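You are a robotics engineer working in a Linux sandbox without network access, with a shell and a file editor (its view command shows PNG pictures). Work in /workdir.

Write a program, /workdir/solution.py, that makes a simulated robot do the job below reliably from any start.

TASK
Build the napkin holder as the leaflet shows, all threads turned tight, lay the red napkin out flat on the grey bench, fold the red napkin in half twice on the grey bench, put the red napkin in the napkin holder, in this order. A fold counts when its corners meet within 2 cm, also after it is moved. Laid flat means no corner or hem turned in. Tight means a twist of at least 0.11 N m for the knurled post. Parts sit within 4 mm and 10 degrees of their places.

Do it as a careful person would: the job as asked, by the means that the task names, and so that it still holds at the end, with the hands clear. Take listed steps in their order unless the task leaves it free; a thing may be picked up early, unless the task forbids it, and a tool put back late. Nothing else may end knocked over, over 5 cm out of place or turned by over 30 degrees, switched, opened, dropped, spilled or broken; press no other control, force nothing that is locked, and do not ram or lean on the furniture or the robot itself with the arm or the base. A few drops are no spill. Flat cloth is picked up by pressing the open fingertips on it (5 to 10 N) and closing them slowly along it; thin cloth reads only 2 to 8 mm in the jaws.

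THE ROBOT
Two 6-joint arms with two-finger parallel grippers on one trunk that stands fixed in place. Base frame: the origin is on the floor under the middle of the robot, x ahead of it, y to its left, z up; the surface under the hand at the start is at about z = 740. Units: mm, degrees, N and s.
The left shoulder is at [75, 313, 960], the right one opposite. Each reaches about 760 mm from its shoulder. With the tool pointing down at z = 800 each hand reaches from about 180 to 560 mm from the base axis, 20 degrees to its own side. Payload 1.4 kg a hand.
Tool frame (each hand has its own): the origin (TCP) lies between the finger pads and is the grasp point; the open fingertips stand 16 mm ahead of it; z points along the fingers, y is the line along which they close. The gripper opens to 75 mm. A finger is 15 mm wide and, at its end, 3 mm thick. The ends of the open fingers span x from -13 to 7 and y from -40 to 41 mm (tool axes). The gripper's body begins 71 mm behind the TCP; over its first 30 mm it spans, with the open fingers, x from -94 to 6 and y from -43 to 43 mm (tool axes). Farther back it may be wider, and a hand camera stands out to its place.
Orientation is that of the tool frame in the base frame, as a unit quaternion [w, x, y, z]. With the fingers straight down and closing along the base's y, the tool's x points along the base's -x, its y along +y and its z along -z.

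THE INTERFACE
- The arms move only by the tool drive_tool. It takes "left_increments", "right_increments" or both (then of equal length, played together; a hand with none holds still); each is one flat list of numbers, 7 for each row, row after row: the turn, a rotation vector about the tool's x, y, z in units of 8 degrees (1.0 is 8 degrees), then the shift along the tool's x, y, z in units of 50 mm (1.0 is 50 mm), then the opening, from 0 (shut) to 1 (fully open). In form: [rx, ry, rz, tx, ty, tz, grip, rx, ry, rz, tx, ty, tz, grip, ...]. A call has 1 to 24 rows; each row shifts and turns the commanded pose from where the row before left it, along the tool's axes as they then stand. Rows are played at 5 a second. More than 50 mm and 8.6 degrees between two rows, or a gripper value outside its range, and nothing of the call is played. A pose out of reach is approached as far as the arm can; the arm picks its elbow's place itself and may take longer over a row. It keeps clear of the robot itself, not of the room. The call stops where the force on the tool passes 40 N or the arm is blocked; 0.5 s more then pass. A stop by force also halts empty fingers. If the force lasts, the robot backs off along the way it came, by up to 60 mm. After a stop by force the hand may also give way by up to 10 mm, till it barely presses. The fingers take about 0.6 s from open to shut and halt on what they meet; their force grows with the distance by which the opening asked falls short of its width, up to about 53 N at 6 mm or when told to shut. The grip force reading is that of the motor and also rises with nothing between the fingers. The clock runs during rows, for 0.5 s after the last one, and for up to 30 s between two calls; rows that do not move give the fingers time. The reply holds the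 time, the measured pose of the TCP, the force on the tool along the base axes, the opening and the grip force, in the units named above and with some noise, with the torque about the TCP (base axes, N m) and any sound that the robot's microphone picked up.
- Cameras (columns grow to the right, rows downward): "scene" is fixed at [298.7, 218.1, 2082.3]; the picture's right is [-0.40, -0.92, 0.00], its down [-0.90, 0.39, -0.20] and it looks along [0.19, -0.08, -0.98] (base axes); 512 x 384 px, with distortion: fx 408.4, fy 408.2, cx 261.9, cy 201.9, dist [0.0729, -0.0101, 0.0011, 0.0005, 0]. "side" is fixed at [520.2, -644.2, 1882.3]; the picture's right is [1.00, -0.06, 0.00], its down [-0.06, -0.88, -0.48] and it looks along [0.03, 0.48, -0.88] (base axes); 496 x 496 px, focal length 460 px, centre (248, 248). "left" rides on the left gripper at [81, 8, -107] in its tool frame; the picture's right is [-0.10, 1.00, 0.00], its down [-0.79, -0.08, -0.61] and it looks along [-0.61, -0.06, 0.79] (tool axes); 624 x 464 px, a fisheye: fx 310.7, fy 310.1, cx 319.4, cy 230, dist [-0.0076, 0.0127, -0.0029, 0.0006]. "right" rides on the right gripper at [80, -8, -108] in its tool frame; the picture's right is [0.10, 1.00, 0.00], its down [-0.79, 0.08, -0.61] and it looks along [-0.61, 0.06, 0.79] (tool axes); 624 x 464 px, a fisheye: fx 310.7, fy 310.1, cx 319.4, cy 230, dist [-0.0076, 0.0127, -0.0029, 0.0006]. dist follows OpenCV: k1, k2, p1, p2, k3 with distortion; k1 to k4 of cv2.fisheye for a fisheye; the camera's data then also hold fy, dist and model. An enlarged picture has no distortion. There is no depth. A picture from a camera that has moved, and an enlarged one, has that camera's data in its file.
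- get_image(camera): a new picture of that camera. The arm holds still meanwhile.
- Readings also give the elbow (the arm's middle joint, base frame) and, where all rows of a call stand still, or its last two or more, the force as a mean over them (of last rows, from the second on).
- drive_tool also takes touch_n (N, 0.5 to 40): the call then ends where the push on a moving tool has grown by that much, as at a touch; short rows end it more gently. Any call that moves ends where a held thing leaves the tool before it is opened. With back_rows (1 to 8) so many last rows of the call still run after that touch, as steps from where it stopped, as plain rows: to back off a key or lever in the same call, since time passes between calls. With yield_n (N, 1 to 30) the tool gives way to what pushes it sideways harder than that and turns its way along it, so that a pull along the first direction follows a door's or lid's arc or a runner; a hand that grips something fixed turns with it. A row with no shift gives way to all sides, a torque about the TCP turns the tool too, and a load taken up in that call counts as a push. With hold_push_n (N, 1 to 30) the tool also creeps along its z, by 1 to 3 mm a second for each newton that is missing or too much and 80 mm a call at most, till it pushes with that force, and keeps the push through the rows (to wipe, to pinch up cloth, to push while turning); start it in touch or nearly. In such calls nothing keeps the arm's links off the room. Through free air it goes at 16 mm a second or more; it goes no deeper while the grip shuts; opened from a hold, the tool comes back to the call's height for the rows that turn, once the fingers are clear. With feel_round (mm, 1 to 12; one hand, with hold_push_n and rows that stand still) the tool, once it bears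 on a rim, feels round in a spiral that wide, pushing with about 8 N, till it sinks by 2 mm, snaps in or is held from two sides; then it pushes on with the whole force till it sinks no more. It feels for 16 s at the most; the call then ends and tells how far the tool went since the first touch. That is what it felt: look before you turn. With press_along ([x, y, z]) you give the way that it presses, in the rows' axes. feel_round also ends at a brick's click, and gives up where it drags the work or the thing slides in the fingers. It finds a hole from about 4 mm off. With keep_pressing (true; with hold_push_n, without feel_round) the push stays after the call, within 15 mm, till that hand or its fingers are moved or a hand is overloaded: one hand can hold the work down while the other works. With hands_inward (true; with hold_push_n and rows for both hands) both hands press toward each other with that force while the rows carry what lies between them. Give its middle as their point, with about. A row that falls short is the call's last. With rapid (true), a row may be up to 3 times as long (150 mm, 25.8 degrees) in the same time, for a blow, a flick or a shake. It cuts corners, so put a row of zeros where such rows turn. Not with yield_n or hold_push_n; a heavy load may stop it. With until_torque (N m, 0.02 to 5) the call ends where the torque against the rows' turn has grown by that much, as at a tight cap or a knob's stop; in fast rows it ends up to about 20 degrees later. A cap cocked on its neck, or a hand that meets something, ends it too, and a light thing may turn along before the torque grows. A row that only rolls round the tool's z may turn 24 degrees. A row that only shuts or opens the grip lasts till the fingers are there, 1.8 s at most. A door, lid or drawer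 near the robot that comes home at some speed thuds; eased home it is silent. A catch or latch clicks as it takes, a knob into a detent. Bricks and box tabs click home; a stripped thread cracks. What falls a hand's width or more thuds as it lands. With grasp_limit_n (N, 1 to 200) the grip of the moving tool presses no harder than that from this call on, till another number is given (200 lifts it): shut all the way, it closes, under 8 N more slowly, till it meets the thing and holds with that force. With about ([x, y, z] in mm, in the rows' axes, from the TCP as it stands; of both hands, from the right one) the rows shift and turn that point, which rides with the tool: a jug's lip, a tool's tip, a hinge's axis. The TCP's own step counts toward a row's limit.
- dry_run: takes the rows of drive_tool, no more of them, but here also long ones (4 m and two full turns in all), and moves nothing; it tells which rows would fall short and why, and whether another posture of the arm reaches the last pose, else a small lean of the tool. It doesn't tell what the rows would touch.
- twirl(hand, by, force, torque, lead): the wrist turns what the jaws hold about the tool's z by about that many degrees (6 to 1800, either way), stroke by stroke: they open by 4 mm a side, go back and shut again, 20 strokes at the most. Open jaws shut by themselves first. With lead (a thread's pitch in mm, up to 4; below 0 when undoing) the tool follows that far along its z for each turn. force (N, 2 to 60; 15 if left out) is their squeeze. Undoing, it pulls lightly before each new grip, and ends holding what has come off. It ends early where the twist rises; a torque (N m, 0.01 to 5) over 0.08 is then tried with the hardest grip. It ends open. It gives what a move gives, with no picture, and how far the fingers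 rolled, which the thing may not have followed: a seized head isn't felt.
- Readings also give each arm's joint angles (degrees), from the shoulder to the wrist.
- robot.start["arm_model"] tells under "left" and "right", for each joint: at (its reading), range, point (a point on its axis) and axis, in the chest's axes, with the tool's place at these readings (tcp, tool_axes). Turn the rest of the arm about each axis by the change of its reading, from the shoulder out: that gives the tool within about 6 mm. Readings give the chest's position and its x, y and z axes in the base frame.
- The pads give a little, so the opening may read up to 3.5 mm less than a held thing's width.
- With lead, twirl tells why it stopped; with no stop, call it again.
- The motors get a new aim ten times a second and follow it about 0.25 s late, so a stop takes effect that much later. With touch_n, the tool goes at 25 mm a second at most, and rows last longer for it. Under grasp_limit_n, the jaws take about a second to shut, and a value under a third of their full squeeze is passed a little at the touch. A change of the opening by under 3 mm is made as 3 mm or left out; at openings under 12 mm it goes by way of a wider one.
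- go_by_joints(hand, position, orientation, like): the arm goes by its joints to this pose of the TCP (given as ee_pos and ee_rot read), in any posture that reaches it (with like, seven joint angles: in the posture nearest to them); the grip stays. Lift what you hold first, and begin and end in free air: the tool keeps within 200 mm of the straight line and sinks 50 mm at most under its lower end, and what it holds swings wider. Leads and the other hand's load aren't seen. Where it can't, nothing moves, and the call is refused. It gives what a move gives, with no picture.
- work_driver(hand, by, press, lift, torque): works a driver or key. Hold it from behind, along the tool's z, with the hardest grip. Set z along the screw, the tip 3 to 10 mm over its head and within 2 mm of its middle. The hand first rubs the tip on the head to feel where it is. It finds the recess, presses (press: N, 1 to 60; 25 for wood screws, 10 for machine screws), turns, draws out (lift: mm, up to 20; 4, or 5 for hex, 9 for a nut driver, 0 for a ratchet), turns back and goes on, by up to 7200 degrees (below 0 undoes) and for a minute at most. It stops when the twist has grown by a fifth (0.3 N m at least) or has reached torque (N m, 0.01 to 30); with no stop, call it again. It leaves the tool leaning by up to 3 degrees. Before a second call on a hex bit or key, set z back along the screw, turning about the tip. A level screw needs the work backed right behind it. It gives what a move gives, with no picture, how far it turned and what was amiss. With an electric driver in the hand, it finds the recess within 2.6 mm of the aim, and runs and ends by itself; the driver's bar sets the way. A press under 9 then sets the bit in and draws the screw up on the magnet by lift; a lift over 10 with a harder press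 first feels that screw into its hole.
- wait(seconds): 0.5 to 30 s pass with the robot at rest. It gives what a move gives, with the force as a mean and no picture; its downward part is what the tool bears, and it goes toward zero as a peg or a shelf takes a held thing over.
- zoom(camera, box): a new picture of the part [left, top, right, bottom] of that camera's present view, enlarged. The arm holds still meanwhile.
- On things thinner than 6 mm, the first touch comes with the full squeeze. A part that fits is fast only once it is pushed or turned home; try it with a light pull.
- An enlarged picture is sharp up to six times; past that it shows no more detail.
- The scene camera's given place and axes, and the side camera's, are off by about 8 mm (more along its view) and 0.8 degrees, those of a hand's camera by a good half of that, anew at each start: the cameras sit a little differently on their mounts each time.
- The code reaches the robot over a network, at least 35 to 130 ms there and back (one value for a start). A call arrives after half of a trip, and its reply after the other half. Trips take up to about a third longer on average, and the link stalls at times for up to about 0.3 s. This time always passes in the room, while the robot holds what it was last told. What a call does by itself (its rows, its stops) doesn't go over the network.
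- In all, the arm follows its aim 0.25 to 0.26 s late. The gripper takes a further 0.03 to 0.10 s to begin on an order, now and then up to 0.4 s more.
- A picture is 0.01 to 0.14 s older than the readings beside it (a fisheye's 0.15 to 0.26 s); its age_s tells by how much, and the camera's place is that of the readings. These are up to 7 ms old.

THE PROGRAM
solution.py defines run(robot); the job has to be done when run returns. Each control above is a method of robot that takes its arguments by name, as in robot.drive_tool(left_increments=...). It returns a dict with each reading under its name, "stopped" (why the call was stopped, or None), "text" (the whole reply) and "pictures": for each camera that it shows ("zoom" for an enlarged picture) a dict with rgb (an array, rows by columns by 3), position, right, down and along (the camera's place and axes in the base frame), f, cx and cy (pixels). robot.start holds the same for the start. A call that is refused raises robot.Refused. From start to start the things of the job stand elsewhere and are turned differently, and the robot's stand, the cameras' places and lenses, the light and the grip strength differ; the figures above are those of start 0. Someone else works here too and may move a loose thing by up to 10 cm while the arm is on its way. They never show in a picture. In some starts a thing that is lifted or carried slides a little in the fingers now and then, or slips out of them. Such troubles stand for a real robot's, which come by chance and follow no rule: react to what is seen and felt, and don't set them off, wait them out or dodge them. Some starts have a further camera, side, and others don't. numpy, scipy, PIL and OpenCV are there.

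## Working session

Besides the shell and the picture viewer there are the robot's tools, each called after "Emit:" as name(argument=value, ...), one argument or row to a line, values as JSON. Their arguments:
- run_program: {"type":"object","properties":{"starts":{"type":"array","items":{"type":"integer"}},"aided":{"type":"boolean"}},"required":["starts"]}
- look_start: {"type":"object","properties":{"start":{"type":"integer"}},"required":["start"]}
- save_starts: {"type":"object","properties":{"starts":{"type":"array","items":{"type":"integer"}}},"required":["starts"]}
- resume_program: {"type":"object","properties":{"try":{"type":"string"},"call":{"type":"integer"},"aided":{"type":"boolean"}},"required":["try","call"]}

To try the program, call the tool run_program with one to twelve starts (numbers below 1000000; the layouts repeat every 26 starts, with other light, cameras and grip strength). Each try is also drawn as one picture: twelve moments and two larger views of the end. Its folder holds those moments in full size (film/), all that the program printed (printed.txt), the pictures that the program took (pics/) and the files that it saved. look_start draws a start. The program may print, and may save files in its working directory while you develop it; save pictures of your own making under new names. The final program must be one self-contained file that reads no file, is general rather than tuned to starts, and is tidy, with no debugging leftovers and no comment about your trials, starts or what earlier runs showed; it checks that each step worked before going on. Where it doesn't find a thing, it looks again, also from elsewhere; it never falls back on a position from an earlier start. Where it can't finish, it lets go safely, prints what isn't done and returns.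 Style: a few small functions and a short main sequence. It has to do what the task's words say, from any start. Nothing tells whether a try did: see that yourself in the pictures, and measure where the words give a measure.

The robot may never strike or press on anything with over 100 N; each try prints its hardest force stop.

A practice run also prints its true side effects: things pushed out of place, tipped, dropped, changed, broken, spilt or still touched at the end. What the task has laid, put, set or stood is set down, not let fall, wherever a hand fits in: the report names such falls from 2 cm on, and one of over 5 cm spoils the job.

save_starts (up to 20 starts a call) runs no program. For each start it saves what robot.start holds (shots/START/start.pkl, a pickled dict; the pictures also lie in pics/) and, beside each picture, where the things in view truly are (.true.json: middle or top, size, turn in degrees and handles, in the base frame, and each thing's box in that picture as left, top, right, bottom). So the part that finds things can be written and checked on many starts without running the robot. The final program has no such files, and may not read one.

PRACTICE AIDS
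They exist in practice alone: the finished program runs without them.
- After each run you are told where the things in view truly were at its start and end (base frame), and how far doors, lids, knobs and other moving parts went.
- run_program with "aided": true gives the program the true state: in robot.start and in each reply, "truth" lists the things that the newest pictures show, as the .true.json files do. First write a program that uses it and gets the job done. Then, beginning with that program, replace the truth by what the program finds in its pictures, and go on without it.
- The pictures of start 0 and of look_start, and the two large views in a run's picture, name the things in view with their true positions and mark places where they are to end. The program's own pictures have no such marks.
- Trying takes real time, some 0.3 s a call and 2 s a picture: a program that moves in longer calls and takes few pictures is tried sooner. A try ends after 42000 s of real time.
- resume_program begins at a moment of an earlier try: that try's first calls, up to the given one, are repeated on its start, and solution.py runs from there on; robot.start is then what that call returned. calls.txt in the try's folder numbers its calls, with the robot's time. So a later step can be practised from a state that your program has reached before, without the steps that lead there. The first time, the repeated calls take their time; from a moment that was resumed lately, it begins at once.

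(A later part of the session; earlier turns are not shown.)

```bash
cd /workdir && ls && wc -l src/*.py tests/outback.py tests/ob1.py tests/cloth_common.py
```

```text
a.png
build.py
cache
ck.txt
dev
old
pics
py
runs
shots
solution.py
src
start0
tests
   235 src/a_geometry.py
   165 src/a_vision.py
    65 src/a_zshapes.py
   191 src/b_robot.py
   181 src/c_plan.py
   205 src/d_survey.py
   326 src/e_parts.py
   634 src/f_assemble.py
   122 src/g_cloth.py
   278 src/h_handling.py
   128 src/i_napkin.py
    38 tests/outback.py
     9 tests/ob1.py
    62 tests/cloth_common.py
  2639 total
```

```bash
cd /workdir && cat src/h_handling.py
```

```text
# ---------------------------------------------------------------- carrying the napkin
# Pinches hold the ends of a ridge. A ridge's pose has y along the ridge and x toward the cloth that trails.

PINCH_OPENING, PRE_LIFT = 42.0, 32.0
PLEAT, JAM = 1.1, 4.5  # closer jaws hold no pleat, and wider ones have jammed on a pleat with a flat top
LEANS = np.arange(0, 101, 2.5)

# Where a ridge goes as the hanging cloth is pulled out: back and up from its last place, and the fingers' lean toward the cloth.
# It waits at the hang, goes through the swing at a stop per row, and slowly through the touchdown. Then the jaws open by `parting`.
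# `rise` gives the shares of the way to the hang that are gone at half height, at full height, and later.
Pull = collections.namedtuple("Pull", "hang swing touchdown parting rise", defaults=[(0.2, 0.4, 0.7)])
HEM_PULL = Pull([(359, 355, 40), (359, 335, 40)], [(231, 297, 36), (124, 202, 25), (39, 91, 12)], [(-10, 44, 7), (-20, 29, 5), (-10, 10, 3), (0, 2, 0)], 55)
ROUGH_PULL = Pull([(352, 372, 0), (352, 352, 0)], [(241, 345, 0), (137, 280, -8), (59, 147, -16), (16, 52, -20)], [(0, 13, -20)], 55)
FOLD_PULL = Pull([(245, 208, 22), (245, 188, 22)], [(165, 168, 22), (100, 100, 24), (58, 46, 27)], [(28, 17, 30), (0, 10, 30)], 18)
STOW_PULL = Pull([(168, 200, 20), (168, 165, 20)], [(106, 145, 20), (57, 88, 18), (26, 42, 16)], [(10, 17, 15), (0, 10, 15)], 18, (0.05, 0.15, 0.6))


def within_reach(hand, tools, most=14.0, slack=5.0):
    """The tool poses, leaning outward about the fingertips as far as the reach needs, by `most` from one to the next."""
    tips = tools[:, :3, 3] + tools[:, :3, :3] @ FINGERTIPS
    axes = unit(np.cross((tips - shoulder(hand.side)) * [1, 1, 0], Z))

    def leant(leans):
        turns = Rotation.from_rotvec((axes * leans[..., None]).reshape(-1, 3), degrees=True).as_matrix()
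        out = np.tile(tools, (len(leans), 1, 1, 1))
        out[..., :3, :3] = turns.reshape(len(leans), -1, 3, 3) @ tools[:, :3, :3]
        out[..., :3, 3] = tips - out[..., :3, :3] @ FINGERTIPS
        return out

    room = hand.slack(leant(LEANS[:, None]))
    need = LEANS[np.argmax(room >= np.minimum(slack, room.max(0)), 0)]
    order = np.arange(len(need))
    return leant((need - most * np.abs(order[:, None] - order)).max(1)[None])[0], need


def hands_apart(rig, lefts, rights):
    """The least gap between the two arms, over pairs of tool poses."""
    gaps = []
    for tools in zip(lefts, rights):
        a, b = (arm_balls(hand, tool, PINCH_OPENING) for hand, tool in zip(rig.hands, tools))
        gaps.append(ball_gap(a[a[:, 3] > 7], b[b[:, 3] > 7]))
    return min(gaps)


def sweep(rig, stops, step=30.0, **options):
    """Move hands together through poses, given as equally long lists."""
    paths = {hand: [] for hand in stops}
    last = {hand: hand.aim for hand in stops}
    for goals in zip(*stops.values()):
        count = max(len(hand.line(goal, step, last[hand])) for hand, goal in zip(stops, goals))
        for hand, goal in zip(stops, goals):
            paths[hand] += [(blend(last[hand], goal, (i + 1) / count), hand.opening) for i in range(count)]
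            last[hand] = goal
    return rig.drive(paths, **options)


def bench_room(room, points, overhang=0.0):
    """How far points of the bench top are from its edges and from the things on it."""
    edges = (BENCH_SIZE / 2 + overhang - np.abs(carry(inv(room.bench), points)[..., :2])).min(-1)
    things = room.clutter + [Block(room.holder, (HOLDER_HALF, HOLDER_HALF, 99)), Block(room.board, (*BOARD_HALF, 99))]
    return np.min([edges] + [block.distance(points) for block in things], 0)


def free_place(room, size, yaw, wanted, overhang=0.0):
    """A place for a rectangle of cloth, clear of other things and near a wanted point."""
    spots = carry(turn(Z, yaw), box(*(np.linspace(-s / 2, s / 2, 11) for s in size), (0,)))
    middles = box(np.arange(300, 620, 10), np.arange(-200, 240, 10), (CLOTH_Z,))
    margins = bench_room(room, middles[:, None] + spots, overhang).min(1)
    scores = np.minimum(margins, 18 + margins / 10) - norm((middles[:, :2] - wanted) * [0.15, 0.05])
    return flat_pose(*middles[scores.argmax(), :2], yaw, CLOTH_Z)


# `skew` is that of the cloth there, to the ridge. An exact pinch is aimed by the hand's camera, and an even one has to draw in both sides alike.
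# A late one waits till the other hand has raised a ridge, since a lower layer that lies flat is not drawn in with the upper.
Pinch = collections.namedtuple("Pinch", "place closing cost skew exact even opening late press pace edge", defaults=(0.0, 0.0, True, False, PINCH_OPENING, False, 12.0, 5.0, False))


class Carry:
    """A way for the hands to take the napkin by a ridge and bring that through `stops`. `pinches` gives the choices for each of its ends."""

    def __init__(self, room, pinches, inward, widest=0.0):
        self.room, self.grips, self.cost = room, {}, np.inf
        places = np.array([choices[0].place for choices in pinches])
        if len(places) == 2:
            inward = square_to(places[1] - places[0]) * np.sign(square_to(places[1] - places[0]) @ inward)
        self.start = flat_pose(*places.mean(0), heading(inward), CLOTH_Z)
        self.span = self.width = norm(places[-1] - places[0])
        self.widest = max(widest, self.span) * (len(places) - 1)
        self.pinches = {np.sign(square_to(inward) @ (choices[0].place - places.mean(0))): choices for choices in pinches}
        self.shifts = dict.fromkeys(room.rig.hands, 0.0)

    def tools(self, hand, sign, pinch, grip, span):
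        righting = swivel(Z, -pinch.skew * np.clip(np.arange(len(self.stops) - 1) / 2, 0, 1))
        tools, leans = within_reach(hand, moved(self.stops[1:] @ shift(y=sign * span / 2) @ righting @ grip, self.shifts[hand]))
        return np.r_[[self.start @ shift(y=sign * self.span / 2) @ grip], tools], leans

    def ways(self, hand, sign, most=9):
        """The cheapest ways in which a hand can carry one end: (cost, tool poses, pinch, grip)."""
        found = []
        options = [(pinch.cost + (lean / 13) ** 2, pinch, flat_pose(*pinch.place, heading(pinch.closing), CLOTH_Z) @ turn(X, lean) @ turn(Z, yaw) @ DOWN @ pose(-FINGERTIPS))
                   for pinch in self.pinches[sign] for lean in (0, 10, -10, 20, -20, 30, -30, 40, -40) for yaw in (90, -90)]
        crowding = [max(0, 280 - self.span) * max(0, 0.33 + sign * tool[:3, 2] @ self.start[:3, 1]) / 6 for _, _, tool in options]
        for (cost, pinch, tool), more in sorted(zip(options, crowding), key=lambda option: option[0][0] + option[1]):
            cost += more * abs(sign)
            if len(found) < most and hand.slack(tool) > 2.5:
                grip = inv(self.start @ shift(y=sign * self.span / 2)) @ tool
                tools, leans = (np.concatenate(part) for part in zip(*[self.tools(hand, sign, pinch, grip, span) for span in {self.span, self.widest}]))
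                margin = hand.slack(tools).min()
                if margin > 1:
                    margin = min(margin, self.room.clearance(hand, moved(tools, 8 * Z), PINCH_OPENING, other=False).min())
                if margin > 1:
                    found.append((cost + leans.max() / 6 + leans[-1] / 4 + 2 * max(0, 5 - margin), tools, pinch, grip))
        return found

    def plan(self, hand=None):
        """Choose the grips, for both hands or for the given one; the cost stays infinite where there are none."""
        hands = [hand] if hand else self.room.rig.hands
        signs = [0] if hand else [hand.side * np.sign(self.stops[:, 1, 1].sum()) for hand in hands]
        for ways in sorted(itertools.product(*map(self.ways, hands, signs)), key=lambda ways: sum(way[0] for way in ways)):
            cost = sum(way[0] for way in ways)
            if cost < self.cost and len(ways) == 2:
                gap = hands_apart(self.room.rig, ways[0][1], ways[1][1])
                cost += np.inf if gap < 6 else max(0, 20 - gap) / 3
            if cost < self.cost:
                self.cost, self.grips = cost, {hand: (sign, *way[2:]) for hand, sign, way in zip(hands, signs, ways)}
        return self

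    def paths(self, first, last=None):
        return {hand: self.tools(hand, *grip, self.width)[0][first:last] for hand, grip in self.grips.items()}


class Drape(Carry):
    """Pinch the napkin, lift it till it hangs, and pull it out on the bench. As the jaws open, the trailing finger stands still."""

    def __init__(self, room, pinches, inward, end, pull, widest=0.0):
        super().__init__(room, pinches, inward, widest)
        self.end, self.pull = end, pull
        back, height, lean = pull.hang[0]
        lift = [blend(self.start, end @ shift(back), share) @ shift(z=z) @ turn(Y, -share * lean)
                for share, z in zip((0, 0, *pull.rise, 1), (0, 50, 0.55 * height, *[height + 25] * 3))]
        lay = [end @ shift(x, 0, z) @ turn(Y, -lean) for x, z, lean in pull.hang + pull.swing + pull.touchdown]
        self.stops = np.array(lift + lay + [lay[-1] @ shift(-pull.parting / 2, 0, z) for z in (0, 50)])

    def held(self):
        return all(hand.width > PLEAT for hand in self.grips)

    def play(self, cloth):
        rig, landing = self.room.rig, 8 + len(self.pull.swing)
        self.shifts = pinch_up(self.room, cloth, {hand: (path[0], self.grips[hand][1]) for hand, path in self.paths(0, 1).items()})
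        print("   lift", sweep(rig, self.paths(1, 6), 40), [hand.width for hand in self.grips])
        if self.widest > self.span and self.held():
            self.stretch()
        sweep(rig, self.paths(6, 7))
        rig.update(rig.robot.wait(seconds=1.0))
        watch_hang(self)
        sweep(rig, self.paths(7, 8), 15)
        print("   pull", rig.drive({hand: [(tool, 0) for tool in path] for hand, path in self.paths(8, landing).items()}, rapid=True))
        print("   down", sweep(rig, self.paths(landing, -2), 14), [hand.width for hand in self.grips])
        watch_down(self)
        parting = self.pull.parting
        shares = np.linspace(0, 1, 2 + parting // 15)[1:]
        rig.drive({hand: [(blend(*path[:2], share), share * parting) for share in shares] + [(blend(*path[1:], share), parting) for share in (0, 0.4, 1)]
                   for hand, path in self.paths(-3).items()})

    def stretch(self):
        """Move the hands apart till the soft arms begin to lag, as the cloth between them comes taut."""
        left, right = self.room.rig.hands
        lags = [norm(at(left.aim) - at(right.aim)) - norm(at(left.pose) - at(right.pose))]
        while self.width < self.widest and self.held() and lags[-1] < min(lags) + 7:
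            self.width = min(self.width + 12, self.widest)
            sweep(self.room.rig, self.paths(5, 6))
            lags.append(norm(at(left.aim) - at(right.aim)) - norm(at(left.pose) - at(right.pose)))
        self.width -= max(0, lags[-1] - min(lags) - 5)
        print("   stretch", round(self.span), round(self.width), np.round(lags), left.width, right.width)


class Slide(Carry):
    """Press a fingertip of each hand on the napkin, and turn and shift it on the bench."""

    def __init__(self, room, start, end, spot):
        spots = carry(start, np.outer((1, -1), (*spot, 0)))[:, :2]
        super().__init__(room, [[Pinch(spot, way) for way in start[:2, :2].T] for spot in spots], start[:2, 0])
        self.stops = np.array([blend(self.start, end @ inv(start) @ self.start, share) for share in np.linspace(0, 1, 19)])

    def play(self, cloth):
        rig, paths = self.room.rig, self.paths(0)
        for hand, path in paths.items():
            travel(self.room, hand, moved(path[0], 45 * Z), 0)
        sweep(rig, {hand: [moved(path[0], 6 * Z)] for hand, path in paths.items()}, 20)
        rig.settle({hand: moved(path[0], 6 * Z) for hand, path in paths.items()}, 2.0, 1)
        steps = [(0, 3, 0), (0, 0, 0), (0, 0, 2), (0, 0, 4), *((i, 0, 6) for i in range(len(self.stops))), (-1, 0, 6)]
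        rig.drive({hand: [(hand.pushing(moved(path[i], rise * Z), -force * Z, FINGERTIPS), 0) for i, rise, force in steps] for hand, path in paths.items()})
        sweep(rig, {hand: [moved(hand.pose, rise * Z) for rise in (0, 10, 50)] for hand in paths}, 20)


def watch_hang(drape):
    pass


def watch_down(drape):
    pass


def drawn_to(pinch, width):
    """Where the hand stands at an opening; at an edge the inner finger stands still while the outer one pushes the hem to it."""
    return np.r_[pinch.closing, 0] * pinch.edge * -max(width, 4) / 2


def pinch_up(room, cloth, targets):
    """Pinch a pleat with each hand at its (tool pose, pinch); returns by how much the hands' own cameras corrected these."""
    for hand, (tool, pinch) in targets.items():
        travel(room, hand, backed(moved(tool, drawn_to(pinch, pinch.opening)), 45 + 25 * pinch.late), pinch.opening)
    shifts = take_pleats(room.rig, cloth, {hand: target for hand, target in targets.items() if not target[1].late})
    if len(shifts) == 1 < len(targets):
        sweep(room.rig, {hand: [moved(hand.aim, PRE_LIFT * Z)] for hand in shifts}, 15)
        shifts.update(take_pleats(room.rig, cloth, {hand: target for hand, target in targets.items() if target[1].late}))
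    if len(shifts) < len(targets):
        let_go(room.rig, dict.fromkeys(targets, PINCH_OPENING), 60)
        raise Mishap("a pinch did not take")
    return shifts


def take_pleats(rig, cloth, targets):
    """Pinch, and pinch anew where the jaws are empty, jammed, or off the middle that they are to hold; returns the corrections of all hands, or of none."""
    shifts, drawn = {hand: np.zeros(3) for hand in targets}, dict.fromkeys(targets, 0.0)
    for tilt in (1.5, 3.0, 0.0, 1.5):
        tools = {hand: moved(tool @ pose(FINGERTIPS) @ turn(X, tilt * np.sign(tool[:2, 1] @ pinch.closing) * (not pinch.even and not pinch.edge)) @ pose(-FINGERTIPS), 4 * Z + drawn_to(pinch, hand.opening))
                 for hand, (tool, pinch) in targets.items()}
        sweep(rig, {hand: [moved(tool, shifts[hand])] for hand, tool in tools.items()}, 20)
        rig.settle({hand: moved(tool, shifts[hand]) for hand, tool in tools.items()}, 2.0, 1)
        for hand, (tool, pinch) in targets.items():
            if pinch.late and not drawn[hand]:
                miss = off_middle(hand, cloth, pinch, 5)
                print("   before", hand.name, round(miss, 1))
                shifts[hand] = np.r_[pinch.closing, 0] * (carry(hand.pose - tool, FINGERTIPS)[:2] @ pinch.closing - miss)
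            elif pinch.exact and not drawn[hand]:
                shifts[hand] = seen_shift(hand, cloth, pinch.place, shifts[hand])
        if any(hand.slack(moved(tool, shifts[hand])) < 0 for hand, tool in tools.items()):
            break
        rig.settle({hand: moved(tool, shifts[hand]) for hand, tool in tools.items()}, 1.3, 3)
        openings = {hand: hand.opening for hand in targets}
        press_and_close(rig, {hand: pinch for hand, (_, pinch) in targets.items()})
        print("   pinched", tilt, [(hand.name, hand.width) for hand in tools])
        for hand, (_, pinch) in list(targets.items()):
            miss = 0.0
            if pinch.even and hand.width > PLEAT:
                drawn[hand] += (openings[hand] - 14) / 2
                miss, openings[hand] = off_middle(hand, cloth, pinch, drawn[hand] + 5), 32
                shifts[hand] = shifts[hand] - np.r_[miss * pinch.closing, 0]
                print("   after", hand.name, round(miss, 1))
            if hand.width > PLEAT and (not pinch.even or abs(miss) < 5.5 and hand.width < JAM):
                shifts[hand] = shifts[hand] + np.r_[miss * pinch.closing, 0]
                del targets[hand], openings[hand]
        if not targets:
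            return shifts
        let_go(rig, openings, 6)
    return {}


def press_and_close(rig, pinches):
    """Press the open fingertips on the cloth and close them slowly, with a jiggle that keeps the joints from sticking."""
    rests = {hand: moved(hand.aim, -6 * Z - drawn_to(pinch, hand.opening)) for hand, pinch in pinches.items()}

    def pressed(hand, width, share=1.0, jiggle=0.0):
        return hand.pushing(moved(rests[hand], drawn_to(pinches[hand], width)), -share * pinches[hand].press * Z, FINGERTIPS) @ shift(jiggle), width

    rig.drive({hand: [pressed(hand, hand.opening, share) for share in (0, 0.3, 0.6, 1, 1)] for hand in pinches})
    if rig.drive({hand: [pressed(hand, width, 1, 0.6 * (i % 2)) for i, width in enumerate([*np.arange(hand.opening, 11, -pinch.pace)[1:], 0, 0])]
                  for hand, pinch in pinches.items()}):
        rig.drive({hand: [pressed(hand, hand.width)] * 2 + [pressed(hand, 0)] * 3 for hand in pinches})
    sweep(rig, {hand: [rest] for hand, rest in rests.items()}, 15)


def let_go(rig, openings, height):
    rig.drive({hand: [(backed(hand.aim, by), width) for by, width in ((6, hand.opening), (6, opening), (6, opening), (height, opening))]
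               for hand, opening in openings.items()})
```

```bash
cd /workdir && cat src/i_napkin.py tests/outback.py tests/ob1.py
```

```text
# ---------------------------------------------------------------- spreading and folding the napkin

HEM_INSET = 7.0 + PINCH_OPENING / 2  # from the held hem to the middle of a pinch
SIDE_INSET = 11.0
FOLD_KINDS = ((28, 70, True, 7, 6), (14, 52))


def tip_pinches(cloth, tip, inward, neat):
    """The ways to pinch at a tip of the outline, for a ridge that has the cloth on its inward side."""
    pinches = []
    if tip.true > 0.4:
        hem, side = sorted(tip.ways, key=lambda way: way @ inward)
        skew = wrap(heading(side) - heading(inward))
        pinches += [Pinch(tip.place + SIDE_INSET * hem + HEM_INSET * side, turn(Z, by)[:2, :2] @ side, abs(by) / 2, skew) for by in (0, 12, -12)]
    spots = tip.place + box(range(-50, 51, 3), range(-50, 51, 3), (0,))[:, :2]
    for by in () if neat else (0, 30, -30, 60, -60, 90):
        closing = turn(Z, by)[:2, :2] @ inward
        depth = np.minimum(*(cloth.read(cloth.depth, spots + s * PINCH_OPENING / 2 * closing) for s in (1, -1)))
        misses = norm(spots - tip.place) + 50 * np.maximum(0, 10 - depth)
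        pinches.append(Pinch(spots[misses.argmin()], closing, abs(by) / 8 + misses.min() / 4, exact=False))
    return sorted(pinches, key=lambda pinch: pinch.cost)


def holds(room, cloth):
    """Pairs of tips by which to lift the napkin, with their promise: true corners, a hem between them, and a wide span."""
    for a, b in itertools.combinations(cloth.tips, 2):
        span, along = norm(b.place - a.place), unit(b.place - a.place)
        inward = square_to(along) * np.sign((cloth.centre - a.place) @ square_to(along))
        beyond = ((a.place - cloth.outline) @ inward).max()
        hem = max(tip.true * (max(tip.ways @ way) > 0.97) for tip, way in ((a, along), (b, -along))) * (beyond < 20)
        if 150 < span < NAPKIN + 25:
            offsets = cloth.plan.points[..., :2] - a.place
            hem += max(0, cloth.squareness(np.abs(offsets @ inward - 30) < 40, along)) / 2
            yield 100 * (a.true + b.true) + 70 * hem + 0.4 * span - 0.7 * beyond - 0.3 * (a.angle + b.angle) + 10 * room.whims(()), a, b, inward


def plan_spread(room, cloth, may_finish):
    """The most promising lift. Held by two true corners, the napkin is pulled toward the robot and should come to lie flat.
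    Else it is pulled away, which leaves the corners that hung lowest near at hand."""
    yaw, depth = heading(room.bench[:, 0]), NAPKIN - HEM_INSET - PINCH_OPENING / 2
    toward = free_place(room, (NAPKIN, NAPKIN), yaw, (410, 20)) @ shift(NAPKIN / 2 - depth)
    away = free_place(room, (depth, NAPKIN + 50), yaw + 180, (440, 30)) @ shift(-depth / 2)
    best = (-np.inf, None)
    for promise, a, b, inward in sorted(holds(room, cloth), key=lambda hold: -hold[0])[:40]:
        for neat in (True, False)[not (may_finish and min(a.true, b.true) > 0.4 and inward[0] > 0):]:
            if promise + 100 * neat - 15 > best[0]:
                pinches = [tip_pinches(cloth, tip, inward, neat) for tip in (a, b)]
                way = (inward, toward, HEM_PULL) if neat else (-inward * np.sign(inward[0]), away, ROUGH_PULL)
                drape = Drape(room, pinches, *way, NAPKIN + 5).plan()
                print("   hold", a.place.round(), b.place.round(), round(a.true, 1), round(b.true, 1), round(promise), round(heading(inward)), neat, drape.cost)
                best = max(best, (promise + 100 * neat - drape.cost, drape), key=lambda choice: choice[0])
    for tip in sorted(cloth.tips, key=lambda tip: tip.angle - 100 * tip.true + 10 * room.whims(())):
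        for hand in room.rig.hands if best[1] is None else ():
            drape = Drape(room, [tip_pinches(cloth, tip, unit(cloth.centre - tip.place), False)], -X[:2], away, ROUGH_PULL).plan(hand)
            best = max(best, (-drape.cost, drape), key=lambda choice: choice[0])
    require(best[1], "no part of the napkin is within reach")
    return best[1]


def flat_corners(cloth):
    """The four corners, in turn, if the napkin lies flat with no corner or hem turned in."""
    corners = np.array([tip.place for tip in cloth.tips if tip.true > 0.3])
    if len(corners) == 4 and cloth.share > 0.95:
        hems = np.linspace(corners, np.roll(corners, 1, 0), 24)
        if norm(hems[-1] - hems[0]).min() > NAPKIN - 22 and norm(hems[..., None, :] - cloth.outline).min(-1).max() < 12:
            return corners
    return None


def middle_pinch(cloth, middle, inward, inset, opening=PINCH_OPENING, late=False, press=12.0, pace=5.0):
    """The pinch just inside an edge that is equally far from both its ends."""
    along, steps = square_to(inward) * np.sign(square_to(inward)[0]), np.arange(-230, 231)
    covered = cloth.read(cloth.mask, strip(middle, along, steps, np.arange(15, 45, 3)[:, None] * inward)).mean(1)
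    line = middle + along * (covered @ steps / covered.sum()) + np.arange(-15, 60)[:, None] * inward
    return Pinch(line[np.argmax(cloth.read(cloth.depth, line) >= inset)], along, exact=not late, even=True, opening=opening, late=late, press=press, pace=pace)


def fold_drape(room, pinches):
    """Lift the napkin by its middle line, so that the halves hang side by side, and pull them out together."""
    span = norm(pinches[0].place - pinches[1].place)
    middle = free_place(room, (NAPKIN / 2, span + 50), heading(room.bench[:, 0]), (390, 0))
    return Drape(room, [[pinch] for pinch in pinches], middle[:2, 0], middle @ shift(PINCH_OPENING / 2 - NAPKIN / 4), FOLD_PULL).plan()


def plan_fold(room, cloth, opened=None):
    """The first fold, or the second if `opened` is the direction in which the open edge lies."""
    (frame, size), second = cloth.rectangle(), opened is not None
    across = 0 if second else np.abs(frame[1, :2]).argmax()
    way = frame[:2, across] * (np.sign(frame[:2, across] @ opened) if second else 1)
    kinds = FOLD_KINDS if second else [(SIDE_INSET,)] * 2
    return fold_drape(room, [middle_pinch(cloth, at(frame)[:2] + s * size[across] / 2 * way, -s * way, *kind) for s, kind in zip((1, -1), kinds)])


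def plan_turn(room, cloth):
    """Turn the once folded napkin on the bench, so that both hands reach the middle of its long edges."""
    start = cloth.rectangle()[0]
    start = flat_pose(*at(start)[:2], heading(start[:, 0] * np.sign(start[0, 0])), CLOTH_Z)
    best = (np.inf, None)
    for by in (60, -60, 75, -75, 90, -90):
        end = free_place(room, (NAPKIN / 2, NAPKIN), heading(room.bench[:, 0]) + by, (400, 20), 45)
        fold = fold_drape(room, [Pinch(carry(end, (x, 0, 0))[:2], end[:2, 1]) for x in (NAPKIN / 4 - 28, 14 - NAPKIN / 4)])
        slide = Slide(room, start, end, (np.sign(by) * 55, 100)).plan()
        slide.opened = end[:2, 0]
        print("   turn", by, at(end), slide.cost, fold.cost)
        best = min(best, (slide.cost / 2 + fold.cost + 2 * room.whims(()), slide), key=lambda choice: choice[0])
    require(best[1], "the folded napkin cannot be turned")
    return best[1]


def edge_pinches(cloth, inward):
    """At both ends of the second fold, a pinch with one finger on the bench and one on the napkin, which makes the fold stand up between them."""
    frame = cloth.rectangle()[0]
    inward = max([*frame[:2, :2].T, *-frame[:2, :2].T], key=lambda way: way @ inward)
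    lines = [cloth.centre + aside * square_to(inward) - np.arange(140)[::-1, None] * inward for aside in (76, -76)]
    return [Pinch(line[np.argmax(cloth.read(cloth.depth, line) > 0)] + 17 * inward, -inward, exact=False, opening=66, press=7, pace=6) for line in lines]


def plan_stow(room, pinches):
    """Lift the folded napkin by its second fold, and pull it out in the holder."""
    ends = [room.holder @ turn(Z, yaw + by) @ shift(-58, 0, HOLDER_TOP + 2) for yaw in (0, 90, 180, 270) for by in (0, 12, -12)]
    best = (np.inf, None)
    for end in ends:
        if end[0, 0] > 0.5:
            drape = Drape(room, [[pinch] for pinch in pinches], -pinches[0].closing, end, STOW_PULL).plan()
            best = min(best, (drape.cost + abs(wrap(4 * heading(end[:, 0]) - 4 * heading(room.holder[:, 0]))) / 16, drape), key=lambda choice: choice[0])
    return best[1]
DEPTH = 56
BACK_PULL = Pull([(-70, 350, 0), (-70, 330, 0)], [], [(-35, 315, 0), (10, 280, 0), (70, 220, 0), (125, 158, 0), (142, 138, 5), (108, 138, 10), (72, 116, 15), (42, 86, 15), (20, 54, 15), (5, 27, 10), (0, 8, 5)], 66)
LAY_PULL = Pull([(135, 165, 5), (135, 138, 5)], [], [(105, 124, 10), (72, 103, 15), (44, 77, 15), (22, 49, 15), (7, 25, 10), (0, 8, 5)], 66)
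def end_pinches(frame, size, inward=None, sides=(18, 18), opening=64):
    if inward is None: inward = frame[:2, 1] * np.sign(frame[0, 1])
    k = np.abs(inward @ frame[:2, :2]).argmax(); inward = frame[:2, k] * np.sign(inward @ frame[:2, k]); hem = at(frame)[:2] - size[k] / 2 * inward
    return [Pinch(hem + s * (size[1 - k] / 2 - side) * square_to(inward) + DEPTH * inward, inward, opening=opening, edge=True) for s, side in zip((1, -1), sides)]
def back_drape(room, pinches, pull=None):
    middle = free_place(room, (NAPKIN / 2 + 50, NAPKIN / 2), heading(room.bench[:, 0]), (370, 0))
    return Drape(room, [[p] for p in pinches], pinches[0].closing, middle @ shift(DEPTH - NAPKIN / 4), pull or BACK_PULL).plan()
def plan_turn(room, cloth):
    start = cloth.rectangle()[0]
    start = flat_pose(*at(start)[:2], heading(start[:, 0] * np.sign(start[0, 0])), CLOTH_Z)
    best = (np.inf, None)
    for by in (60, -60, 75, -75, 90, -90):
        end = free_place(room, (NAPKIN / 2, NAPKIN), heading(room.bench[:, 0]) + by, (460, 20))
        fold = back_drape(room, end_pinches(end, (NAPKIN / 2, NAPKIN)))
        slide = Slide(room, start, end, (np.sign(by) * 55, 100)).plan()
        print("   turn", by, at(end), slide.cost, fold.cost)
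        best = min(best, (slide.cost / 2 + fold.cost, slide), key=lambda choice: choice[0])
    return best[1]
def where(d, name, cams=()):
    snap(d.room, name, cams) if cams else d.room.rig.robot.get_image(camera='scene')
    tips = np.array([carry(h.pose, FINGERTIPS) for h in d.room.rig.hands])
    say(' ', name, offs(d, tcs(d.room)), offs(d, tips), [h.width for h in d.room.rig.hands])
def play_back(d, c):
    rig = d.room.rig; first = 8
    d.shifts = pinch_up(d.room, c, {hand: (path[0], d.grips[hand][1]) for hand, path in d.paths(0, 1).items()})
    snap(d.room, 'pinch', ['left', 'right']); say('  pinch', carry(inv(d.start), tcs(d.room)).round().astype(int).tolist(), [h.width for h in rig.hands])
    sweep(rig, d.paths(1, 8), 40); rig.update(rig.robot.wait(seconds=0.5)); where(d, 'hang', ['side', 'right'])
    if d.pull is BACK_PULL:
        first = 13; sweep(rig, d.paths(8, 13), 35); where(d, 'far', ['side', 'right'])
        tc = carry(inv(d.end), tcs(d.room)); low = tc[np.argsort(tc[:, 2])[:2]].mean(0); by = low[0] + DEPTH + 3
        d.stops[13:] = d.stops[13:] + np.linspace(0.3, 3, len(d.stops) - 13).clip(0, 1)[:, None, None] * (pose(by * d.end[:3, 0]) - np.eye(4))
    sweep(rig, d.paths(first, -2), 25); where(d, 'down', ['side', 'right'])
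    parting = d.pull.parting; shares = np.linspace(0, 1, 2 + parting // 15)[1:]
    rig.drive({hand: [(blend(*path[:2], share), share * parting) for share in shares] for hand, path in d.paths(-3).items()}); where(d, 'open', ['right'])
    rig.drive({hand: [(blend(*path[1:], share), parting) for share in (0.4, 1)] for hand, path in d.paths(-3).items()})
@guard
def run(robot):
    room, _ = restore(robot, '091_start2', 108); relink(room)
    c = look(room, 't'); tag[0] = 'f2'
    d = back_drape(room, end_pinches(*c.rectangle())); mark(c, d); say('  start', carry(inv(d.start), c.tc).round().astype(int).tolist()); play_back(d, c)
    c = look(room, 'f2'); say(f'f2 {pair_gaps(c.tc)[-1]} {c.rectangle()[1].round()} {offs(d, c.tc)}', room.rig.robot.n); tag[0] = 's'
    if pair_gaps(c.tc)[-1] > 45: return
    d = back_drape(room, end_pinches(*c.rectangle(), X[:2], (22, 22)), LAY_PULL); mark(c, d); say('  start', carry(inv(d.start), c.tc).round().astype(int).tolist()); play_back(d, c)
    c = look(room, 's'); say(f's {pair_gaps(c.tc)[-1]} {c.rectangle()[1].round()} {offs(d, c.tc)}', room.rig.robot.n)
```

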